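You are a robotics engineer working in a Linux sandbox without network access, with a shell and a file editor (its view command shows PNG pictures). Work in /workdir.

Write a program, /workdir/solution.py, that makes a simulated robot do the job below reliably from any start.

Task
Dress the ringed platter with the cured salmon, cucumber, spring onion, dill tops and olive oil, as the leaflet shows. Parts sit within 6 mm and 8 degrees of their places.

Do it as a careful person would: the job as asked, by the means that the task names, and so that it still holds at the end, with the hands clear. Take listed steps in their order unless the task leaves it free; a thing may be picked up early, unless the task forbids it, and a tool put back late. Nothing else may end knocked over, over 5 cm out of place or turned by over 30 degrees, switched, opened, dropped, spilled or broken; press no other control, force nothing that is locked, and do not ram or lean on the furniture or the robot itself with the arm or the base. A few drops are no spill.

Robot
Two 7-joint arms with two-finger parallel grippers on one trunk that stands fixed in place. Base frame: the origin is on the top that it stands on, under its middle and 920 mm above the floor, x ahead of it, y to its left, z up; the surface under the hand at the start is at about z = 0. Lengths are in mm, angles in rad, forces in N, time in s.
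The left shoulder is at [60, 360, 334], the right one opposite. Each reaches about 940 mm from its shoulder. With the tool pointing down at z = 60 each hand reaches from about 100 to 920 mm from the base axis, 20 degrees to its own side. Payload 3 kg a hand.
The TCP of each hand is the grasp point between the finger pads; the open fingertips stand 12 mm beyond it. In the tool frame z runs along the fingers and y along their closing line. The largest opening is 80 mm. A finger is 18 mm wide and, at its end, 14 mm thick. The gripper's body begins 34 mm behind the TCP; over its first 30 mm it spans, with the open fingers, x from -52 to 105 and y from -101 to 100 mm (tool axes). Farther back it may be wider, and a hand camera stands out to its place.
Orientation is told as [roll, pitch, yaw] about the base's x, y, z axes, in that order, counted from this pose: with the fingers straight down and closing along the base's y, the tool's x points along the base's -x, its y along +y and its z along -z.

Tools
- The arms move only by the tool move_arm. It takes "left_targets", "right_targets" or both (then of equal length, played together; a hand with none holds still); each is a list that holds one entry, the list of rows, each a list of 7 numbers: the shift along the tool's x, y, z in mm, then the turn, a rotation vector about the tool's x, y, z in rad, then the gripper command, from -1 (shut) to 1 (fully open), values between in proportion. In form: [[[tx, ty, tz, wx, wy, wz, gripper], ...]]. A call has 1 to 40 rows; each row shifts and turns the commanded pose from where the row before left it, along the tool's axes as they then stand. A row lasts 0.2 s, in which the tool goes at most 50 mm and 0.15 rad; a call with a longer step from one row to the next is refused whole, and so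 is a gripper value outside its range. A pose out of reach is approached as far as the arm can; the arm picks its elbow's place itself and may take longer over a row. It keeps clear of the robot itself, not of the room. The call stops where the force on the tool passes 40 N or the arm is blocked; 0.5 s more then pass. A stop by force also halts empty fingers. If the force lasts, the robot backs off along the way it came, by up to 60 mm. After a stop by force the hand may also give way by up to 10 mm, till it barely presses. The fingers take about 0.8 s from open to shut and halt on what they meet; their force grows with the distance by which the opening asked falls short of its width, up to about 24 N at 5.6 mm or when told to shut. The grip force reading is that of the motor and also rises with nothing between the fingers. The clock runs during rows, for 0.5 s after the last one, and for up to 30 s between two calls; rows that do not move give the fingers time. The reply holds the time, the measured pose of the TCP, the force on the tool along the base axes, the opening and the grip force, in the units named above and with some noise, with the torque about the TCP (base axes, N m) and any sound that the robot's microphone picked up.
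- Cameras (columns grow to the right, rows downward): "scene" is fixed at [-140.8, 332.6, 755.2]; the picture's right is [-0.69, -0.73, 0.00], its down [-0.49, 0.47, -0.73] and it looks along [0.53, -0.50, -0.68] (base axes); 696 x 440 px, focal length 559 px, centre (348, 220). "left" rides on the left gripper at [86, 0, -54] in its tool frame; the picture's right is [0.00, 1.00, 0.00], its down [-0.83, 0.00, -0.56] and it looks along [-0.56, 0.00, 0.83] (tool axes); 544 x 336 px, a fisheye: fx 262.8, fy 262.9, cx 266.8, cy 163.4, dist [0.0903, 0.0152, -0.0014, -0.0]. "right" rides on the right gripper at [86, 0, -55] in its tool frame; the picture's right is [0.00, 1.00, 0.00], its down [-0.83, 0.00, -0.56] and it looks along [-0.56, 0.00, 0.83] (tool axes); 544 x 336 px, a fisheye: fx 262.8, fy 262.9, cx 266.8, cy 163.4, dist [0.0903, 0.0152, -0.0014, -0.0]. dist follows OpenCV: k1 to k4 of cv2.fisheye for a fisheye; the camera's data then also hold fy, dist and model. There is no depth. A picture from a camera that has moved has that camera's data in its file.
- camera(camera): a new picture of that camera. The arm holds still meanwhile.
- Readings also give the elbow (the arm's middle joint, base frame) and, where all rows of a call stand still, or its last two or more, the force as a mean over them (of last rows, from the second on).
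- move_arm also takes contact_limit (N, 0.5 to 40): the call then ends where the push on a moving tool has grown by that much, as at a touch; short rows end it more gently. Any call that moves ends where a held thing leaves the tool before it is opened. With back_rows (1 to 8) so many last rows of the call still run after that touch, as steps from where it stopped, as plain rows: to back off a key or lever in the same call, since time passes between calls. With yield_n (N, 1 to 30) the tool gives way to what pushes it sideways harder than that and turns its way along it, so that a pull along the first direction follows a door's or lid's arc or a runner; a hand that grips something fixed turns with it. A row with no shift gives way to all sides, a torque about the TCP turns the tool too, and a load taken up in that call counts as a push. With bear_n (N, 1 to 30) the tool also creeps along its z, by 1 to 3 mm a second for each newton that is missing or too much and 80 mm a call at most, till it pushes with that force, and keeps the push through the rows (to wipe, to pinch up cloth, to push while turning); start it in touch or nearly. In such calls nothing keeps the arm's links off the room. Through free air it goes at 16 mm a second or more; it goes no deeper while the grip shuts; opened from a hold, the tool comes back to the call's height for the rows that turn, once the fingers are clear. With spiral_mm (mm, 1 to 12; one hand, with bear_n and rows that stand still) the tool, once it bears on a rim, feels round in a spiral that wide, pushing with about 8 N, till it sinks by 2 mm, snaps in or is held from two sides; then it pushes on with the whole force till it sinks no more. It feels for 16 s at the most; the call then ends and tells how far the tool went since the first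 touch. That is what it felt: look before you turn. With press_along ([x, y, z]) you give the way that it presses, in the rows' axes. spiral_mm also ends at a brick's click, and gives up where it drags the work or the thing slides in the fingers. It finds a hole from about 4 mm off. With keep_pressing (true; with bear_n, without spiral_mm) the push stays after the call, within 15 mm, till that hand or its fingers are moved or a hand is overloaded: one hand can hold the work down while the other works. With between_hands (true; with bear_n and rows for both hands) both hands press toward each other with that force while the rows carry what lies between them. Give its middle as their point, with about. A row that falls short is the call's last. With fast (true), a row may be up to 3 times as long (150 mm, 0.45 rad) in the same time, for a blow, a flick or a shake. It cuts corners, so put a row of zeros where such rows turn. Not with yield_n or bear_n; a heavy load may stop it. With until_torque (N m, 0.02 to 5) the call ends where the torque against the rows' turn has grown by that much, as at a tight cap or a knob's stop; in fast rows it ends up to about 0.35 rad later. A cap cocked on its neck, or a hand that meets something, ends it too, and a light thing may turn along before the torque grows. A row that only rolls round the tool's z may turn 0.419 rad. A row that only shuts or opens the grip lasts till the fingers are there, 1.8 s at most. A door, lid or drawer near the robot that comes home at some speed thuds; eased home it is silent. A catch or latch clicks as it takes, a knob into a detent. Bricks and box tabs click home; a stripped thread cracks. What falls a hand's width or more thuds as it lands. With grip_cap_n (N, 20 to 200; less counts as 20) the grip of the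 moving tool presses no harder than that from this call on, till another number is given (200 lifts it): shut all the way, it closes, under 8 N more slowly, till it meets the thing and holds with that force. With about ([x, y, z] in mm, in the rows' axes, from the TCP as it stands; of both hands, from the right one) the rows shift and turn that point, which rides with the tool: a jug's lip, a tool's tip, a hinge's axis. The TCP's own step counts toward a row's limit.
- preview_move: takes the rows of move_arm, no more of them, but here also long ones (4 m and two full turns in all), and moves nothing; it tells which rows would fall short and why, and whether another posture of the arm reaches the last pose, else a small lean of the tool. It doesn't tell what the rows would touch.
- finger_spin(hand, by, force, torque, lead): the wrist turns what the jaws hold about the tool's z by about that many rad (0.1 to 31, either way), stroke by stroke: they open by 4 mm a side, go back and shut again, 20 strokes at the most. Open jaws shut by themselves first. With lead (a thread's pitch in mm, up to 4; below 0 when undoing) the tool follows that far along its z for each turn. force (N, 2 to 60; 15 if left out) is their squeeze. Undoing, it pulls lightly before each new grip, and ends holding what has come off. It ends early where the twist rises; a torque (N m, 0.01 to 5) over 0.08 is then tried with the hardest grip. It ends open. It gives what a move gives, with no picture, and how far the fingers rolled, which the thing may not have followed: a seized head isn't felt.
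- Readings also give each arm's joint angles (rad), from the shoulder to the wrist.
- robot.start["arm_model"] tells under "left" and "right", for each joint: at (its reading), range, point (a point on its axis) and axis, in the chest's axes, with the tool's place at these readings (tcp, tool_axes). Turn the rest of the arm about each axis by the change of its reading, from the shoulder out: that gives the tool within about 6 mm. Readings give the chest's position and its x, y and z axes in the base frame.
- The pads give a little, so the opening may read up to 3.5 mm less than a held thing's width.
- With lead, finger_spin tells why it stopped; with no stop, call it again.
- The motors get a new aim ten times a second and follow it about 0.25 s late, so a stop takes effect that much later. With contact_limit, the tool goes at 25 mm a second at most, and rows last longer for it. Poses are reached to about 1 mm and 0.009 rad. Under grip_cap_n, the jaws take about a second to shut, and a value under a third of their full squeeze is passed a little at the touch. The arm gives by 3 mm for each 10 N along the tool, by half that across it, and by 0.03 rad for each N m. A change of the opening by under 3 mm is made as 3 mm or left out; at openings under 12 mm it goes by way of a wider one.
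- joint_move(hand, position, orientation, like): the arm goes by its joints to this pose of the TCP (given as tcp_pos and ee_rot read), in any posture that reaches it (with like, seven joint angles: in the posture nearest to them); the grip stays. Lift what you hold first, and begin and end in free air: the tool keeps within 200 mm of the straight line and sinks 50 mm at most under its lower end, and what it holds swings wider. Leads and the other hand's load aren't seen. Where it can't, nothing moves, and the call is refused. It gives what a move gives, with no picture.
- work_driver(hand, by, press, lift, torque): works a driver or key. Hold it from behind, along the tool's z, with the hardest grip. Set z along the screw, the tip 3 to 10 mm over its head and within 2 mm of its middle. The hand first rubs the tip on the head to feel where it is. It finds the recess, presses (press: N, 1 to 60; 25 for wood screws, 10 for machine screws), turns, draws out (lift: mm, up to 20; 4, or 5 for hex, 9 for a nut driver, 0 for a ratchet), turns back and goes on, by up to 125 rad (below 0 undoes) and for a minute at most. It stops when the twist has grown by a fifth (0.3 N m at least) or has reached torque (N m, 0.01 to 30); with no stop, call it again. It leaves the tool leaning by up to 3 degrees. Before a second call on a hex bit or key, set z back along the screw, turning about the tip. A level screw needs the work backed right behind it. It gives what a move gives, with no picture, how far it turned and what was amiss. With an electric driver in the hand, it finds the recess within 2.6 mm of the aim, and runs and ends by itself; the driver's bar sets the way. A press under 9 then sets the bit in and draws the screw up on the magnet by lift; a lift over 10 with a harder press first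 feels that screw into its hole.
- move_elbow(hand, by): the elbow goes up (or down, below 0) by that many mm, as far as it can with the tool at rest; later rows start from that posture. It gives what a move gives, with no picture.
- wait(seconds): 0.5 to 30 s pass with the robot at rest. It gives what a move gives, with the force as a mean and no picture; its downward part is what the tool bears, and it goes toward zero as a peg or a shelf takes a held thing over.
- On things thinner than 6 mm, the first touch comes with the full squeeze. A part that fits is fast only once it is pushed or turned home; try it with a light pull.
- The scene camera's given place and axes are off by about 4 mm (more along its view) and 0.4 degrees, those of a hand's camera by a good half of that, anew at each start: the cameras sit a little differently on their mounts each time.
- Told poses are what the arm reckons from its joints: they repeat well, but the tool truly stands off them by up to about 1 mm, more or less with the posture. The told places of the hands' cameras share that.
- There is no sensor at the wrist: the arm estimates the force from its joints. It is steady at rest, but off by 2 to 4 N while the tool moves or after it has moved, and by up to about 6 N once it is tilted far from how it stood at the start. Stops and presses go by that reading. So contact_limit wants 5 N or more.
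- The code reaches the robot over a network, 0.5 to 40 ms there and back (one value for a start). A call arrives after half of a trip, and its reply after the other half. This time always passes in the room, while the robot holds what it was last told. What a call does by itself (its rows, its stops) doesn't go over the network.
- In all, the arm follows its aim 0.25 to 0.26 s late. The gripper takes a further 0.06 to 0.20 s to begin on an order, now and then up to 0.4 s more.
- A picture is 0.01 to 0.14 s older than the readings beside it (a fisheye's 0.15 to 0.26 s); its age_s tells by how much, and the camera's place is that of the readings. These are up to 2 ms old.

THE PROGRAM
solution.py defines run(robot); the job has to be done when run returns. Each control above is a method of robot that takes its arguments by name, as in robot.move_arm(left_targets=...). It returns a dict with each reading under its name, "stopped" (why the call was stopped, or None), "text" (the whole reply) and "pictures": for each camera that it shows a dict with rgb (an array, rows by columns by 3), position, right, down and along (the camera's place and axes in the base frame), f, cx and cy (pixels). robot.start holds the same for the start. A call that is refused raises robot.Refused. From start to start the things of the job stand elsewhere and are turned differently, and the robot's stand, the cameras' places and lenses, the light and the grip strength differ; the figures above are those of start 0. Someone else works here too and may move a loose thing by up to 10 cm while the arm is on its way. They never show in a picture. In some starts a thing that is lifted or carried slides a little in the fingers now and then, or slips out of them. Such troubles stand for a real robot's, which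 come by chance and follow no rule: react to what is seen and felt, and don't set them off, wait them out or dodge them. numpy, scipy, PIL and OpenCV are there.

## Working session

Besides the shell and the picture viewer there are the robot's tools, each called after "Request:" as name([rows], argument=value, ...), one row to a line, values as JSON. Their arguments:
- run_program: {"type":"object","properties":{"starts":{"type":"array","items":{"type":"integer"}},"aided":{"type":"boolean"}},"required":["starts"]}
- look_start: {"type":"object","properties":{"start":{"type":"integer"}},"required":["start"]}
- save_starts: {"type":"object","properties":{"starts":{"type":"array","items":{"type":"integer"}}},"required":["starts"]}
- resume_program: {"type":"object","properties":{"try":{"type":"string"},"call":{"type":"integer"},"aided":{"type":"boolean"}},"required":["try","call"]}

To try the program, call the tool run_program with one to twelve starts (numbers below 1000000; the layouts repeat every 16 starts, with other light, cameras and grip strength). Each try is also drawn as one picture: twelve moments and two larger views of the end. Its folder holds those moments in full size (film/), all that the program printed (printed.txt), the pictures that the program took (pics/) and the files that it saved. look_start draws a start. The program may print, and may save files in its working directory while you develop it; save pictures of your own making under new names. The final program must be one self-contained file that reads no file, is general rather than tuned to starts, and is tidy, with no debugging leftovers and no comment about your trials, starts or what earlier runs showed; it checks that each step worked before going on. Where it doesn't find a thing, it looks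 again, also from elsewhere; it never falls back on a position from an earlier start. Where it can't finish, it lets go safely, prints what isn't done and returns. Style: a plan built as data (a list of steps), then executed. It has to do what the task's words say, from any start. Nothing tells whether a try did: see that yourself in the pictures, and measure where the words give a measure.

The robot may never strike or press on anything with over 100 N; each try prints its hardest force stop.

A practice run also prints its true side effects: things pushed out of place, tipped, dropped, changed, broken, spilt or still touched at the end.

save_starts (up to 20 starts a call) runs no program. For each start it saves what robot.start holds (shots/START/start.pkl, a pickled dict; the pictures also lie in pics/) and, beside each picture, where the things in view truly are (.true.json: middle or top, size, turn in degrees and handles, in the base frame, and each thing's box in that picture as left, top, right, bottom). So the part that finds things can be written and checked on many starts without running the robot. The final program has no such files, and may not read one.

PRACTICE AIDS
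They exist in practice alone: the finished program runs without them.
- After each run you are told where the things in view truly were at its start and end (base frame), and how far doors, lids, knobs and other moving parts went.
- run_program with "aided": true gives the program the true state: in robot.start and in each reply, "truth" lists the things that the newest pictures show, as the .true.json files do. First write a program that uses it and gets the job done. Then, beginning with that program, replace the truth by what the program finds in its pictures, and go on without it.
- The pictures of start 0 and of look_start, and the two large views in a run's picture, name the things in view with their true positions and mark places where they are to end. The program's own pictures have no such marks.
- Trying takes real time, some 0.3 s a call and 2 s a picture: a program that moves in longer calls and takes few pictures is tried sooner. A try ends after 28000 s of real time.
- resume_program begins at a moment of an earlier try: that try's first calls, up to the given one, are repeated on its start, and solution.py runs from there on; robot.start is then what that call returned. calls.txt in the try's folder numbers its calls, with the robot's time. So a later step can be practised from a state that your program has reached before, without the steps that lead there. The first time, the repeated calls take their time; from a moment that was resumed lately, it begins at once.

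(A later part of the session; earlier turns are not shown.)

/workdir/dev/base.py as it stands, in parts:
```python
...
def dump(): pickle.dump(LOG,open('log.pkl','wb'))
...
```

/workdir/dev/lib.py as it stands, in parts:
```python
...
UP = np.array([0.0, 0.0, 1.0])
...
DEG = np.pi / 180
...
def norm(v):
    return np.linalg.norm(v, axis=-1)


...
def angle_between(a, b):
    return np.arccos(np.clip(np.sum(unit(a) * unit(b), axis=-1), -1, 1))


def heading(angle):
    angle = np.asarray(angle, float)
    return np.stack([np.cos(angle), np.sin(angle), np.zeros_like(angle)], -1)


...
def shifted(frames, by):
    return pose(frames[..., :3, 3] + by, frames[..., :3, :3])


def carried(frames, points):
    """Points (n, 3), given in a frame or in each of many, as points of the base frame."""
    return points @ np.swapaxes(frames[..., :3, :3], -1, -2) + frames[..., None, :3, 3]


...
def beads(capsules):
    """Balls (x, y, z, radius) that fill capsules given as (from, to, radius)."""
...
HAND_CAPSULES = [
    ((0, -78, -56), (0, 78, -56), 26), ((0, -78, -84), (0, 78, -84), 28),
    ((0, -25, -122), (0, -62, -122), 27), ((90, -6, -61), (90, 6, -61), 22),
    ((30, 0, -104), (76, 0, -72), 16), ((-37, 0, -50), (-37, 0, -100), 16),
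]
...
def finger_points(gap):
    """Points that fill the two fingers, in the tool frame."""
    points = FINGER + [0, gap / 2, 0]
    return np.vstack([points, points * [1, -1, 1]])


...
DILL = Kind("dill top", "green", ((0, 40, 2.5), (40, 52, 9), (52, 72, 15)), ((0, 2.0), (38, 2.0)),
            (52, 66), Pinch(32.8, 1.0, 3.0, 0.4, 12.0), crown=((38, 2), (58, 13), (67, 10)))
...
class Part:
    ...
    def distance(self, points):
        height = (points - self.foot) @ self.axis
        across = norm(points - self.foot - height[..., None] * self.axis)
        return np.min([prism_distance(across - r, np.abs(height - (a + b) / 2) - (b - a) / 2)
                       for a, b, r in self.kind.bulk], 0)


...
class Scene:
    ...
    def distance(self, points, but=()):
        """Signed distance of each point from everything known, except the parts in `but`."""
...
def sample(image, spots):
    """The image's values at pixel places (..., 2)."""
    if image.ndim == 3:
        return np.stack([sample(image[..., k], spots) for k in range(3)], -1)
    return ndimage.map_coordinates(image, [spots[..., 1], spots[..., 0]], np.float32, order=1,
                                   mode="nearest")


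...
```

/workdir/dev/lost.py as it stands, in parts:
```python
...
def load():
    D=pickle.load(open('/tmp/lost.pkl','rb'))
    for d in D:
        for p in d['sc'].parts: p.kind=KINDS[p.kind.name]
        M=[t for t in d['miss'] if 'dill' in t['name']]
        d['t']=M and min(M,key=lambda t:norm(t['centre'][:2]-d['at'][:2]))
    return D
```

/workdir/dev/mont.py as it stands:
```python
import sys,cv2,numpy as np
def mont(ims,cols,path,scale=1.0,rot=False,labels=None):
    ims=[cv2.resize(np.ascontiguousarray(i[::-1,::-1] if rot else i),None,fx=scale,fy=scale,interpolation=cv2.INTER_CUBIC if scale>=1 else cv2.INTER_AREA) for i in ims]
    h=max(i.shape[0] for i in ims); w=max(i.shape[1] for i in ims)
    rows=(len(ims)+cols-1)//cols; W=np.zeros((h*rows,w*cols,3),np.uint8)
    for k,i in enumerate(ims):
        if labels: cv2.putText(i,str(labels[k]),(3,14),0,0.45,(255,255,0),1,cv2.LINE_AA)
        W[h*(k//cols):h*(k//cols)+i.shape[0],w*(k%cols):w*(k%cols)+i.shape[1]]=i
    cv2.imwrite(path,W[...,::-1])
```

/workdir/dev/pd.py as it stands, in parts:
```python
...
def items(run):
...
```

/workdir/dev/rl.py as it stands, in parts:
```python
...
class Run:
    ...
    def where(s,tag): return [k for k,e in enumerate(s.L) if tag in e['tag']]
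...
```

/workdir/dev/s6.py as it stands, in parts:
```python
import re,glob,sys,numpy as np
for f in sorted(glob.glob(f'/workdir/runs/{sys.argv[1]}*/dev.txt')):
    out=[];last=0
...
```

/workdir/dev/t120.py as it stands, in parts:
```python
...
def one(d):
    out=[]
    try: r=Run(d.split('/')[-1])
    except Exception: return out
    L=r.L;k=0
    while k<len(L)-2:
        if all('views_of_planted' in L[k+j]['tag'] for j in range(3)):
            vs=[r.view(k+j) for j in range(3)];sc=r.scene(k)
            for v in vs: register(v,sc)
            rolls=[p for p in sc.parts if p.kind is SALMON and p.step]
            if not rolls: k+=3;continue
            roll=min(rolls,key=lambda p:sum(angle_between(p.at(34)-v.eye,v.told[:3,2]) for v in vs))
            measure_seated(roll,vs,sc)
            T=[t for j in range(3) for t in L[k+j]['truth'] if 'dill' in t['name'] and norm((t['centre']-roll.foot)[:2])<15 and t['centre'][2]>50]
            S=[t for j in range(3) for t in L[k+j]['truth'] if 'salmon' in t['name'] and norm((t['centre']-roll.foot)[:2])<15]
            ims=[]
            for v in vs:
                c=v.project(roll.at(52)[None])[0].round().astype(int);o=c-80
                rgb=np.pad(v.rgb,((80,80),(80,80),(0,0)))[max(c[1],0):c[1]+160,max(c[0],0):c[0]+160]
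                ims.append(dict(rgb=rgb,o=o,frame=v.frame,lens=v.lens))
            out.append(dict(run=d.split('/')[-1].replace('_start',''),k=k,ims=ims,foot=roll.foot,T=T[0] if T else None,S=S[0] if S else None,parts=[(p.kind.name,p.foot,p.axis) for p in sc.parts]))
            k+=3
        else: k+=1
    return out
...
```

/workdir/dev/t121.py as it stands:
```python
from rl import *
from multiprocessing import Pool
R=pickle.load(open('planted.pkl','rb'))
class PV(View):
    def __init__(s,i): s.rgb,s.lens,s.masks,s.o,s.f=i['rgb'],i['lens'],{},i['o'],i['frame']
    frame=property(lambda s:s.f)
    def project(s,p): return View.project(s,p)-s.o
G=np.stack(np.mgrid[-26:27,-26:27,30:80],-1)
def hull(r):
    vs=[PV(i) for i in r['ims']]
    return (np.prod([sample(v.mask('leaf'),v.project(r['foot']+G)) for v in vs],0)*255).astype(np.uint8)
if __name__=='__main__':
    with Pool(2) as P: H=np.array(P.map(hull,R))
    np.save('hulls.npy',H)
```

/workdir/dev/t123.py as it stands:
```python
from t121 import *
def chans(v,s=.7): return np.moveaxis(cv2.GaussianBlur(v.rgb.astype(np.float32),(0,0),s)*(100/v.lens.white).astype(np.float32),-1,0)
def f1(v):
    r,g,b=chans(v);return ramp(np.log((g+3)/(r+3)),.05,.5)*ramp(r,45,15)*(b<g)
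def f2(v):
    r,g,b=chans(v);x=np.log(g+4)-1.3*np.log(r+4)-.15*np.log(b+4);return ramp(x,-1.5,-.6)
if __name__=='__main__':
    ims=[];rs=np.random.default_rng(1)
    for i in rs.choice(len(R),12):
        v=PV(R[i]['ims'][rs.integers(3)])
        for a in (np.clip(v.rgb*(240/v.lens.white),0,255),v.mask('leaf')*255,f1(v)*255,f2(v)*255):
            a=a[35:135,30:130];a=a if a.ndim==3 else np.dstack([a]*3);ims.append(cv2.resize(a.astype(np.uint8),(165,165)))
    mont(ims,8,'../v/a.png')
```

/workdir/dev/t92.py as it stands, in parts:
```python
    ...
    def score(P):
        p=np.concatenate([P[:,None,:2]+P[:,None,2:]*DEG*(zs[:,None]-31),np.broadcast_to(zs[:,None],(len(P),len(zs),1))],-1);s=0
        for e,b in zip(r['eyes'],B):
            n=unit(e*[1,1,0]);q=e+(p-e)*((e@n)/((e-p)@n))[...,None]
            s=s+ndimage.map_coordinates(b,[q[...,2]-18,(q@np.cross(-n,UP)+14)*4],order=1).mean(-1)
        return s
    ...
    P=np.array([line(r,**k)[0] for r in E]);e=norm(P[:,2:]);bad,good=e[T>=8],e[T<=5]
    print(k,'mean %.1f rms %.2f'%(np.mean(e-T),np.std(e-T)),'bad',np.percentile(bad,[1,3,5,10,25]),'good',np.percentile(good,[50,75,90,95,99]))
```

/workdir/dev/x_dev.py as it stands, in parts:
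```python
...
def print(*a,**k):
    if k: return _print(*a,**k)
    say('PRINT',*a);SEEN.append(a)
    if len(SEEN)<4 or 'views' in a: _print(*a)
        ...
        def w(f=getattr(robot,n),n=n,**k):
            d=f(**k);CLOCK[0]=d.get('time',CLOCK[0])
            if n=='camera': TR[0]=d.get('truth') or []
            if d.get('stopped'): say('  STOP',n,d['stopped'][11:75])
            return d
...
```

View /workdir/v/a.png

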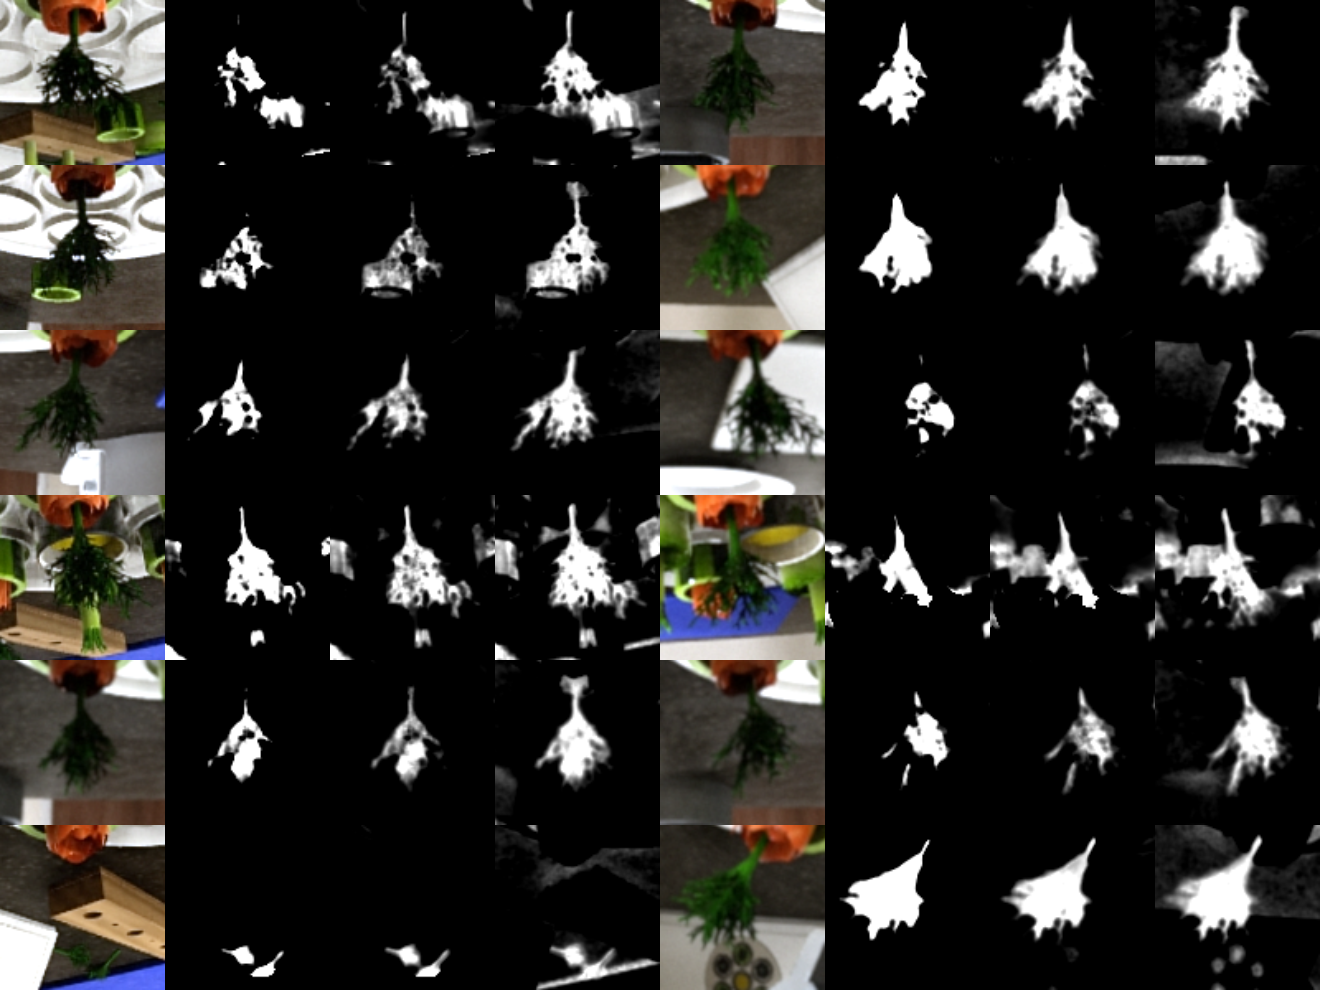

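```bash
cd /workdir/dev; cat > t124.py <<'E'
import sys
from t123 import *
H=np.load('hulls.npy',mmap_mode='r');I=[i for i,r in enumerate(R) if r['T']]
def feat(v,s1=.7,s2=3.,w=(1.3,.15),c=4):
    r,g,b=chans(v,s1);x=np.log(g+c)-w[0]*np.log(r+c)-w[1]*np.log(b+c);return x-cv2.GaussianBlur(x,(0,0),s2)
def place(P,x):
    "x: (...,6) x,y at h50, tilt x,y (mm per 20), yaw (mm at r=12), dz"
    x=x[...,None,:];a=x[...,4]/12;c,s=np.cos(a),np.sin(a);px=c*P[:,0]-s*P[:,1];py=s*P[:,0]+c*P[:,1];tx,ty=x[...,2]/20,x[...,3]/20
    return np.stack([px+x[...,0]+tx*(P[:,2]-50),py+x[...,1]+ty*(P[:,2]-50),P[:,2]*(1-(tx*tx+ty*ty)/2)-tx*px-ty*py+x[...,5]],-1)
def init(i):
    h=H[i][:,:,14:36].sum(-1).astype(float);Z=G[...,0,0]+1j*G[...,0,1];yaw=R[i]['T']['yaw']*DEG;c=(h*Z).sum()/(h.sum()+1)-1.8*np.exp(1j*yaw)
    t=c/abs(c)*np.tan(R[i]['T']['tilt']*DEG)*20;c-=t/4
    return np.array([c.real,c.imag,t.real,t.imag,yaw*12,0])
VG=np.stack(np.mgrid[-20:21,-20:21,26:76],-1).astype(float)
def back(a):
    i,x=a;p=R[i]['foot']+place(VG.reshape(-1,3),x)
    return sum(sample(feat(v),v.project(p)) for v in map(PV,R[i]['ims'])).reshape(VG.shape[:3])/3
def cem(score,x,sd,n=200,its=9):
    rs=np.random.default_rng(0);sd=np.array(sd,float)
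    for _ in range(its):
        c=x+sd*rs.normal(size=(n,len(x)));s=score(c);top=c[np.argsort(-s)[:n//10]];x=top.mean(0);sd=.5*sd+.5*top.std(0)
    return x,s.max()
def refit(a):
    i,x,P,W=a;vs=[PV(j) for j in R[i]['ims']];F=[feat(v) for v in vs]
    return cem(lambda c:sum(sample(f,v.project(R[i]['foot']+place(P,c))) for f,v in zip(F,vs))@W,x,[1,1,1,1,0,1])[0]
def pick(V,n,rad=2.5):
    V=V.copy();P=[];W=[]
    for _ in range(n):
        k=np.unravel_index(V.argmax(),V.shape);P.append(VG[k]);W.append(V[k]);V[norm(VG-VG[k])<rad]=-9
    return np.array(P),np.array(W)
T=np.array([R[i]['T']['tilt'] for i in I])
def report(X):
    t=np.degrees(np.arctan(norm(X[:,2:4])/20));print(' '.join(f'{k}:{np.median(t[T==k]):.1f}±{t[T==k].std():.1f}' for k in range(1,10)),'rms %.2f'%np.sqrt(np.mean((t-T)**2)),flush=True);return t
if __name__=='__main__':
    X=np.array([init(i) for i in I]);use=(T>=8)|(T<=3)
    with Pool(2) as Q:
        for it in range(3):
            V=sum(Q.imap(back,[(I[k],X[k]) for k in np.flatnonzero(use)],10))/use.sum()
            S=V-.6*ndimage.gaussian_filter(V,(2.5,2.5,1));P,W=pick(S,70)
            X=np.array(Q.map(refit,[(i,x,P,W**0) for i,x in zip(I,X)]));report(X);print(X.mean(0),X.std(0))
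    pickle.dump((V,S,X),open('tmpl.pkl','wb'))
    ims=[cv2.resize(np.dstack([np.clip(S[...,z:z+2].mean(-1)/S.max()*500+30,0,255)]*3).astype(np.uint8),(164,164)) for z in range(0,48,2)]
    mont(ims,8,'../v/a.png',labels=[str(z+26) for z in range(0,48,2)])
E
export OMP_NUM_THREADS=1; time python3 t124.py
```

```text
1:1.2±0.9 2:2.0±0.7 3:3.0±0.8 4:3.7±0.8 5:5.0±0.9 6:6.0±1.0 7:7.3±1.0 8:7.9±1.1 9:8.8±0.9 rms 0.96
[  0.1  -0.6  -0.1  -0.3 -18.6  -0. ] [ 3.3  3.2  1.7  1.8 24.3  0.5]
1:1.0±0.7 2:1.8±0.6 3:2.8±0.7 4:3.8±0.7 5:5.0±0.7 6:6.1±0.6 7:7.2±0.7 8:8.1±0.9 9:8.8±0.6 rms 0.74
[  0.   -0.6  -0.2  -0.3 -18.6  -0.1] [ 3.3  3.2  1.7  1.8 24.3  0.5]
1:1.0±0.8 2:1.8±0.6 3:2.7±0.8 4:3.6±0.7 5:5.0±0.8 6:6.1±0.7 7:7.1±0.7 8:8.0±0.9 9:8.8±0.7 rms 0.77
[ -0.   -0.5  -0.1  -0.3 -18.6  -0.1] [ 3.3  3.2  1.7  1.8 24.3  0.5]
real	0m48.823s
user	1m28.699s
sys	0m7.034s
```

View /workdir/v/a.png

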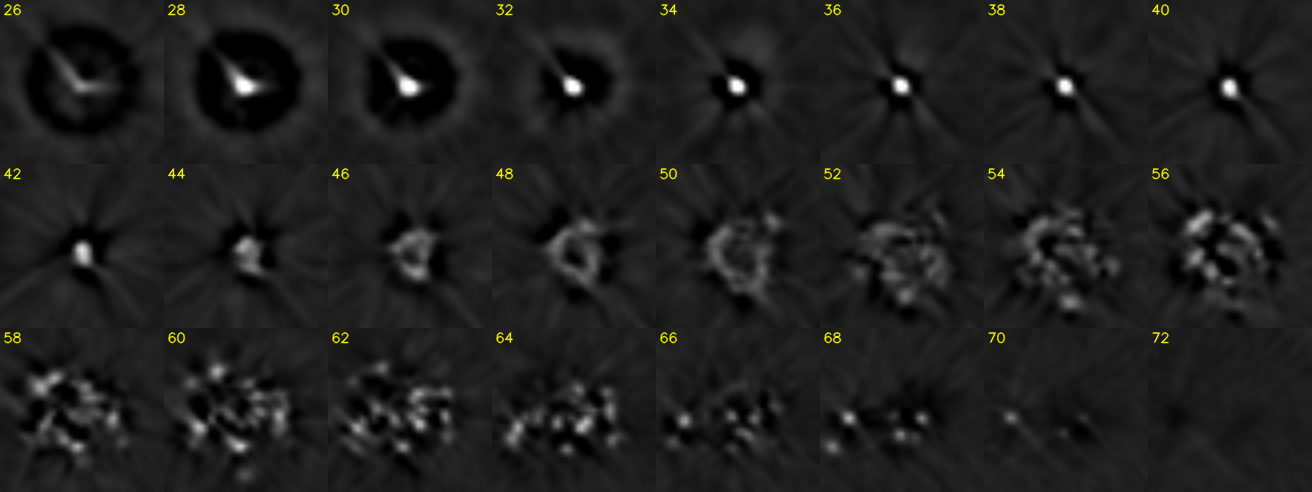

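```bash
cd /workdir/dev; cat src/10_geom.py | sed -n 1,109p; cat > t125.py <<'E'
from t124 import *
V,S,X=pickle.load(open('tmpl.pkl','rb'))
def blind(a):
    i,P,W,kw=a;vs=[PV(j) for j in R[i]['ims']];F=[feat(v,**kw) for v in vs]
    h=H[i][:,:,14:36].sum(-1).astype(float);Z=G[...,0,0]+1j*G[...,0,1];c0=(h*Z).sum()/(h.sum()+1)
    sc=lambda c:sum(sample(f,v.project(R[i]['foot']+place(P,c))) for f,v in zip(F,vs))@W/W.sum()/3
    out=[]
    for yaw in np.arange(0,360,30)*DEG:
        c=(c0-1.8*np.exp(1j*yaw))*.88
        out.append(cem(sc,np.array([c.real,c.imag,c.real*.4,c.imag*.4,yaw*12,0]),[1.2,1.2,1.2,1.2,2.5,.6],100,7))
    out.sort(key=lambda o:-o[1]);x,s=cem(sc,out[0][0],[.5]*6,200,6)
    s2=max(o[1] for o in out if abs(np.angle(np.exp(1j*(o[0][4]-x[4])/12)))>.6)
    return np.r_[x,s,s2]
Y=np.array([R[i]['T']['yaw'] for i in I])
def test(P,W=None,step=4,**kw):
    K=np.array([k for k in range(len(I)) if k%step==0 or T[k]<8 and k%(max(step//2,1))==0])
    with Pool(2) as Q: B=np.array(Q.map(blind,[(I[k],P,np.ones(len(P)) if W is None else W,kw) for k in K]))
    t=np.degrees(np.arctan(norm(B[:,2:4])/20));e=np.abs((B[:,4]/12/DEG-Y[K]+180)%360-180);ok=e<25
    print(len(P),kw,'n',len(K),'yaw bad',(~ok).sum(),'tilt rms %.2f'%np.sqrt(np.mean((t-T[K])[ok]**2)),'>2:',(np.abs(t-T[K])>2).sum(),'score',np.percentile(B[:,6],[0,5,50])*100,'ratio',np.percentile(B[:,6]/B[:,7],[5,50])*100,flush=True)
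    return K,B,t,e
if __name__=='__main__':
    for n in (30,50,80): test(pick(S,n)[0])
    test(pick(S,50)[0],s2=1.8);test(pick(S,50)[0],s2=5)
E
export OMP_NUM_THREADS=1; time python3 t125.py
```

```text
# ---------------------------------------------------------------- geometry


def norm(v):
    return np.linalg.norm(v, axis=-1)


def unit(v):
    v = np.asarray(v, float)
    return v / np.maximum(norm(v), 1e-9)[..., None]


def angle_between(a, b):
    return np.arccos(np.clip(np.sum(unit(a) * unit(b), axis=-1), -1, 1))


def heading(angle):
    angle = np.asarray(angle, float)
    return np.stack([np.cos(angle), np.sin(angle), np.zeros_like(angle)], -1)


def circle(radius, height, count):
    return radius * heading(np.arange(count) * 2 * np.pi / count) + height * UP


def upward_directions(count):
    """Directions spread evenly over the upper half of a sphere."""
    rise = (np.arange(count) + 0.5) / count
    return heading(2.4 * np.arange(count)) * np.sqrt(1 - rise ** 2)[:, None] + rise[:, None] * UP


def turn(axis, angle):
    """Rotation matrices about one unit axis, for an angle or an array of angles."""
    k = np.cross(np.eye(3), axis)
    angle = np.asarray(angle, float)[..., None, None]
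    return np.eye(3) + np.sin(angle) * k + (1 - np.cos(angle)) * (k @ k)


def swing(a, b):
    """The least rotation that takes direction a to direction b."""
    axis = np.cross(a, b)
    if norm(axis) < 1e-6:
        axis = np.cross(a, np.eye(3)[np.argmin(np.abs(a))])
    return turn(unit(axis), angle_between(a, b))


def attitude(yaw, lean):
    """The tool's axes: pointing down, then leaning so that its camera rises, then turned."""
    return turn(UP, yaw) @ DOWNWARD @ turn(np.eye(3)[1], lean)


def pose(position=(0, 0, 0), rotation=np.eye(3)):
    position, rotation = np.asarray(position, float), np.asarray(rotation, float)
    result = np.zeros(np.broadcast_shapes(position.shape[:-1], rotation.shape[:-2]) + (4, 4))
    result[..., :3, :3], result[..., :3, 3], result[..., 3, 3] = rotation, position, 1
    return result


def inverse(frames):
    back = np.swapaxes(frames[..., :3, :3], -1, -2)
    return pose(-(back @ frames[..., :3, 3:])[..., 0], back)


def shifted(frames, by):
    return pose(frames[..., :3, 3] + by, frames[..., :3, :3])


def carried(frames, points):
    """Points (n, 3), given in a frame or in each of many, as points of the base frame."""
    return points @ np.swapaxes(frames[..., :3, :3], -1, -2) + frames[..., None, :3, 3]


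def rotation_vector(matrix):
    return Rotation.from_matrix(matrix).as_rotvec()


def rotation_matrix(vector):
    return Rotation.from_rotvec(vector).as_matrix()


def batches(values, size):
    return [values[k:k + size] for k in range(0, len(values), size)]


def beads(capsules):
    """Balls (x, y, z, radius) that fill capsules given as (from, to, radius)."""
    rows = []
    for a, b, radius in capsules:
        count = 2 + int(norm(np.subtract(b, a)) / max(0.7 * radius, 4))
        rows += [(*point, radius) for point in np.linspace(a, b, count)]
    return np.array(rows)


def prism_distance(sideways, upward):
    """Signed distance from a prism, from the signed distances across it and along it."""
    outside = np.hypot(np.maximum(sideways, 0), np.maximum(upward, 0))
    return outside + np.minimum(np.maximum(sideways, upward), 0)


def rectangle_distance(points, sides):
    return prism_distance(np.abs(points[..., 0]) - sides[0] / 2,
                          np.abs(points[..., 1]) - sides[1] / 2)


def ball_gap(a, radii_a, b, radii_b):
    """The least gap between two sets of balls; a holds one set for each posture."""
    square = (a * a).sum(-1)[..., None] + (b * b).sum(-1)[..., None, :]
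    square = square - 2 * a @ np.swapaxes(b, -1, -2)
    return ((np.sqrt(np.maximum(square, 0)) - radii_b).min(-1) - radii_a).min(-1)
30 {} n 284 yaw bad 1 tilt rms 0.69 >2: 1 score [16.3 19.8 26. ] ratio [126.4 146. ]
50 {} n 284 yaw bad 0 tilt rms 0.72 >2: 0 score [13.  16.1 21.6] ratio [134.6 157.1]
80 {} n 284 yaw bad 0 tilt rms 0.75 >2: 3 score [11.4 14.  17.9] ratio [140.  163.8]
50 {'s2': 1.8} n 284 yaw bad 0 tilt rms 0.69 >2: 0 score [ 7.8  9.3 12.9] ratio [135.2 161.8]
50 {'s2': 5} n 284 yaw bad 0 tilt rms 0.76 >2: 3 score [19.3 24.8 31.5] ratio [129.9 147.7]
real	1m20.107s
user	2m36.625s
sys	0m0.419s
```

```bash
cd /workdir/dev; cat > t126.py <<'E'
from t125 import *
import t124
if __name__=='__main__':
    V=V.copy()
    for rad,n in ((2.5,42),(2.1,48),(3.1,42)):
        S2=S.copy();S2[...,:16]=-9
        print([np.round([(S[17:24,17:24,z].clip(0)**2*VG[17:24,17:24,z,k]).sum()/(S[17:24,17:24,z].clip(0)**2).sum() for k in (0,1)],1).tolist() for z in range(4,16,2)])
        P=pick(S2,n,rad)[0]
        for stem in (np.arange(30,42,2),np.arange(30,42,1)):
            test(np.vstack([P,stem[:,None]*UP]),s2=2.2)
        print(sorted(P.astype(int).tolist(),key=lambda p:p[2]))
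E
export OMP_NUM_THREADS=1; time python3 t126.py
cat > t127.py <<'E'
"does the tilt creep"
from rl import *
import collections
C=collections.Counter()
for d in sorted(glob.glob('/workdir/runs/06[0-8]*')):
    try: r=Run(d.split('/')[-1])
    except Exception: continue
    L=r.L;ks=[k for k in r.where('views_of_planted')]
    for t in {tuple(t['centre']):t for e in L[-3:] for t in e['truth'] if 'dill' in t['name'] and t['centre'][2]>50}.values():
        mine=[k for k in ks if angle_between(np.array(t['centre'])-r.L[k]['picture']['position'],r.L[k]['picture']['along'])<.06]
        T=[u['tilt'] for k in mine for u in L[k]['truth'] if 'dill' in u['name'] and norm(np.subtract(u['centre'],t['centre']))<10]
        if T: C[T[-1],t['tilt']]+=1
print(sorted(C.items()))
E
python3 t127.py
```

```text
[[1.0, -0.4], [1.0, -0.3], [1.0, -0.2], [0.9, -0.2], [1.0, -0.2], [1.3, -0.1]]
48 {'s2': 2.2} n 284 yaw bad 0 tilt rms 1.38 >2: 39 score [ 9.9 12.6 16.9] ratio [130.3 152.1]
54 {'s2': 2.2} n 284 yaw bad 1 tilt rms 1.43 >2: 52 score [11.  14.6 19.6] ratio [120.2 136.3]
[[1, 0, 42], [4, 1, 43], [-1, 0, 45], [1, -2, 45], [6, 2, 46], [-4, 3, 48], [-1, -4, 48], [12, 1, 52], [14, 1, 55], [-5, -7, 55], [2, -7, 55], [-4, 2, 56], [-5, -9, 57], [-7, -7, 57], [3, -9, 57], [7, -5, 57], [9, -1, 58], [-6, -11, 59], [-6, 1, 59], [-3, 2, 59], [2, 8, 60], [4, -12, 61], [9, -2, 61], [-10, -7, 61], [2, 1, 62], [0, -8, 62], [-4, 2, 63], [2, 9, 63], [0, 3, 63], [4, 2, 64], [5, -14, 64], [3, -4, 64], [7, -16, 64], [7, 10, 64], [-1, 9, 65], [2, 4, 65], [3, -14, 66], [2, -2, 67], [9, -17, 68], [6, 0, 68], [2, -13, 69], [2, 5, 69]]
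[[1.0, -0.4], [1.0, -0.3], [1.0, -0.2], [0.9, -0.2], [1.0, -0.2], [1.3, -0.1]]
54 {'s2': 2.2} n 284 yaw bad 1 tilt rms 1.30 >2: 34 score [ 9.5 12.2 16.5] ratio [133.1 154.8]
60 {'s2': 2.2} n 284 yaw bad 1 tilt rms 1.34 >2: 34 score [11.3 14.2 19. ] ratio [122.7 141. ]
[[1, 0, 42], [3, 1, 42], [0, 0, 44], [5, 1, 44], [1, -2, 45], [6, 2, 46], [-2, 0, 46], [-4, 3, 48], [-1, -4, 48], [12, 1, 52], [-6, -6, 55], [14, 1, 55], [-5, -8, 55], [-4, 2, 56], [-3, 4, 56], [-5, -9, 57], [-7, -7, 57], [3, -9, 57], [7, -5, 57], [-6, -11, 58], [-7, -9, 58], [9, -1, 59], [-8, -7, 59], [-6, 1, 59], [2, 8, 60], [8, -4, 60], [4, -12, 61], [9, -2, 61], [-10, -7, 61], [-4, 3, 61], [3, 2, 62], [2, 9, 62], [0, -8, 62], [-4, 2, 63], [0, 3, 63], [4, 2, 64], [5, -14, 64], [3, -4, 64], [1, 9, 64], [3, 4, 65], [-1, 9, 65], [7, -15, 65], [3, -14, 66], [2, -2, 67], [9, -17, 68], [6, 0, 68], [2, -13, 69], [2, 5, 69]]
[[1.0, -0.4], [1.0, -0.3], [1.0, -0.2], [0.9, -0.2], [1.0, -0.2], [1.3, -0.1]]
48 {'s2': 2.2} n 284 yaw bad 0 tilt rms 1.39 >2: 41 score [10.8 12.1 16.8] ratio [127.9 152.4]
54 {'s2': 2.2} n 284 yaw bad 1 tilt rms 1.41 >2: 46 score [12.  14.2 19.4] ratio [120.3 136.8]
[[1, 0, 42], [4, 1, 43], [-1, 0, 45], [6, 2, 46], [-4, 3, 48], [-1, -4, 48], [-6, 8, 50], [12, 1, 52], [-5, -6, 54], [14, 1, 55], [-4, 2, 56], [-5, -9, 57], [-7, -6, 57], [3, -9, 57], [7, -5, 57], [9, -1, 58], [-6, 1, 59], [-3, 2, 59], [-7, -11, 59], [2, 8, 60], [4, -12, 61], [9, -2, 61], [-10, -7, 61], [-7, -14, 61], [0, -8, 62], [-4, 9, 62], [-4, 2, 63], [2, 9, 63], [0, 3, 63], [4, 2, 64], [5, -14, 64], [3, -4, 64], [7, 10, 64], [-1, 9, 65], [10, -2, 65], [2, 4, 66], [2, -2, 67], [7, 3, 67], [9, -17, 68], [6, 0, 68], [2, -13, 69], [2, 5, 69]]
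[((1, 1), 8), ((1, 2), 1), ((1, 3), 1), ((1, 6), 1), ((1, 7), 1), ((2, 2), 14), ((2, 3), 2), ((2, 7), 1), ((2, 8), 1), ((3, 3), 15), ((3, 4), 1), ((3, 9), 1), ((4, 4), 9), ((4, 5), 2), ((5, 5), 3), ((5, 6), 1), ((5, 7), 1), ((6, 6), 5), ((6, 7), 2), ((6, 8), 1), ((6, 9), 4), ((7, 4), 1), ((7, 7), 5), ((7, 9), 2), ((8, 2), 1), ((8, 8), 9), ((8, 9), 1), ((9, 4), 2), ((9, 8), 2), ((9, 9), 25)]
real	1m38.491s
user	3m12.844s
sys	0m0.391s
```

```bash
cd /workdir/dev; cat > t127.py <<'E'
"does the tilt creep"
import sys
from rl import *
for d in sorted(glob.glob(f'/workdir/runs/{sys.argv[1]}*')):
    try: r=Run(d.split('/')[-1])
    except Exception: continue
    L=r.L;pl=r.sc['platter']
    for n,ring in enumerate((0,2,4)):
        o=carried(pl,68*heading(ring*np.pi/3)[None])[0];s=[];last=None;t0=None
        mine=[k for k,e in enumerate(L) if e['step']==13+n and 'views_of_planted' in e['tag']]
        if not mine: continue
        for k,e in list(enumerate(L))[mine[-3]:]:
            for t in e['truth']:
                if 'dill' in t['name'] and norm((t['centre']-o)[:2])<15 and t['centre'][2]<56:
                    t0=t0 or e['time'];te=e['time']
                    if t['tilt']!=last: s.append(f"T{t['tilt']}@{e['time']-t0:.0f}");last=t['tilt']
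        if s: print(d[14:].replace('_start',''),ring,' '.join(s),f'..{te-t0:.0f}')
E
python3 t127.py '06[2-8]' | awk '{printf "%s | ", $0; if (NR%3==0) print ""}'
```

```text
062205 0 T9@0 ..989 | 062205 2 T9@0 ..486 | 062205 4 T9@0 ..20 | 
062207 0 T8@0 ..1104 | 062207 2 T7@0 ..646 | 062207 4 T9@0 ..22 | 
062209 0 T8@0 T9@929 ..1016 | 062209 2 T8@0 T9@473 ..561 | 062209 4 T9@0 ..20 | 
062211 0 T9@0 ..909 | 062211 2 T8@0 ..475 | 062211 4 T9@0 ..20 | 
062213 0 T7@0 ..1013 | 062213 2 T6@0 T7@322 ..481 | 062213 4 T9@0 ..22 | 
062214 0 T8@0 ..747 | 062214 2 T9@0 ..378 | 062214 4 T8@0 ..30 | 
067244 0 T1@0 ..482 | 067244 2 T3@0 ..211 | 067244 4 T2@0 ..20 | 
067245 0 T3@0 ..254 | 067245 2 T1@0 T7@120 ..140 | 067245 4 T2@0 ..20 | 
067246 0 T2@0 T7@252 ..386 | 067246 2 T5@0 ..134 | 067246 4 T2@0 ..27 | 
067247 0 T2@0 T6@852 ..872 | 067247 4 T1@0 ..20 | 067248 0 T4@0 ..291 | 
067248 2 T1@0 ..129 | 067248 4 T3@0 ..22 | 067249 0 T8@0 T9@118 ..707 | 
067249 2 T8@0 ..589 | 067249 4 T8@0 ..22 | 067250 0 T3@0 ..338 | 
067250 2 T1@0 ..216 | 067250 4 T3@0 ..22 | 067251 0 T2@0 T3@346 ..1508 | 
067251 2 T6@0 ..298 | 067251 4 T3@0 ..18 | 067252 0 T2@0 ..266 | 
067252 2 T2@0 ..146 | 067252 4 T4@0 ..20 | 067253 0 T2@0 ..264 | 
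067253 2 T4@0 ..143 | 067253 4 T2@0 ..20 | 067254 0 T2@0 T3@124 ..332 | 
067254 2 T1@0 T2@186 ..208 | 067254 4 T4@0 ..22 | 067255 0 T3@0 T4@380 ..400 | 
067255 2 T2@0 ..232 | 067255 4 T3@0 ..20 | 068209 0 T4@0 ..581 | 
068209 2 T1@0 T2@158 T6@435 ..455 | 068209 4 T2@0 ..20 | 068213 0 T4@0 ..328 | 
068213 2 T3@0 ..147 | 068213 4 T3@0 ..20 | 068224 0 T4@0 ..393 | 
068224 2 T3@0 ..150 | 068224 4 T5@0 ..23 | 068228 0 T2@0 ..398 | 
068228 2 T1@0 ..205 | 068228 4 T4@0 ..19 | 068230 0 T2@0 ..313 | 
068230 2 T4@0 ..139 | 068230 4 T2@0 ..26 | 068233 0 T2@0 ..476 | 
068233 2 T9@0 ..162 | 068233 4 T6@0 ..28 | 068244 0 T1@0 ..400 | 
068244 2 T2@0 ..206 | 068244 4 T1@0 ..20 | 068246 0 T1@0 ..313 | 
068246 2 T3@0 ..136 | 068246 4 T2@0 ..27 | 068247 0 T5@0 ..365 | 
068247 2 T1@0 ..236 | 068247 4 T5@0 ..22 | 068249 0 T4@0 T5@116 ..367 | 
068249 2 T3@0 ..251 | 068249 4 T3@0 ..23 | 068251 0 T3@0 ..322 | 
068251 2 T3@0 ..162 | 068251 4 T2@0 ..22 | 068255 0 T3@0 ..346 | 
068255 2 T2@0 ..243 | 068255 4 T3@0 ..20 | 
```

```bash
cd /workdir/dev; cat > t128.py <<'E'
from rl import *
for name,ring in (('067_start245',2),('067_start246',0),('067_start247',0),('068_start209',2)):
    r=Run(name);L=r.L;o=carried(r.sc['platter'],68*heading(ring*np.pi/3)[None])[0];last=None
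    k0=[k for k,e in enumerate(L) if e['step']==13+ring//2][-3]
    print(name)
    for k,e in list(enumerate(L))[k0:]:
        T=[(t['name'][:4],t['centre'],t['tilt'],t['yaw']) for t in e['truth'] if norm((t['centre']-o)[:2])<15 and 'dill' in t['name']]
        if T and T!=last: print('  ',k,e['time'],e['tag'][-3:],T);last=T
        if T: kl=k
        if e['tag'][-1]=='check_unshifted' and last:
            a=e['arms'][e['side']];p=Part(DILL,np.array(last[0][1])-36*UP,UP);h=beads(HAND_CAPSULES)*[1,1 if e['side']=='right' else -1,1,1];ts=shifted(a['tool'],np.arange(-24,40,4)[:,None]*UP)
            print('     ',k,'last seen',kl,'fingers %.0f hand %.0f'%(p.distance(carried(ts,finger_points(47))).min(),(p.distance(carried(ts,h[:,:3]))-h[:,3]).min()))
E
python3 t128.py
```

```text
067_start245
   188 1200.2 ['views_of_planted', 'views_round', 'views_of'] [('dill', [315.0, -65.0, 54.0], 1, -140.0)]
      202 last seen 202 fingers 70 hand 96
      203 last seen 203 fingers 71 hand 94
   204 1320.6 ['views_of_planted', 'views_round', 'views_of'] [('dill', [313.0, -62.0, 53.0], 7, -140.0)]
067_start246
   189 1260.5 ['views_of_planted', 'views_round', 'views_of'] [('dill', [415.0, -322.0, 54.0], 2, -150.0)]
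      207 last seen 207 fingers 53 hand 22
      208 last seen 208 fingers 50 hand 21
   209 1444.0 ['views_of_planted', 'views_round', 'views_of'] [('dill', [415.0, -323.0, 54.0], 2, -150.0)]
   213 1512.4 ['views_of_planted', 'views_round', 'views_of'] [('dill', [419.0, -324.0, 54.0], 7, -150.0)]
      227 last seen 227 fingers 45 hand 14
      228 last seen 228 fingers 44 hand 7
067_start247
   200 1246.9 ['views_of_planted', 'views_round', 'views_of'] [('dill', [414.0, -121.0, 54.0], 2, -140.0)]
      309 last seen 309 fingers 52 hand 17
      310 last seen 310 fingers 51 hand 17
   311 2099.0 ['views_of_planted', 'views_round', 'views_of'] [('dill', [417.0, -122.0, 54.0], 6, -140.0)]
068_start209
   241 1654.5 ['views_of_planted', 'views_round', 'views_of'] [('dill', [313.0, -61.0, 54.0], 1, -150.0)]
   257 1812.1 ['find', 'inspect', 'views_of'] [('dill', [313.0, -61.0, 54.0], 2, -150.0)]
      286 last seen 286 fingers 61 hand 46
      287 last seen 287 fingers 58 hand 41
   288 2089.9 ['views_of_planted', 'views_round', 'views_of'] [('dill', [315.0, -63.0, 54.0], 6, -149.0)]
```

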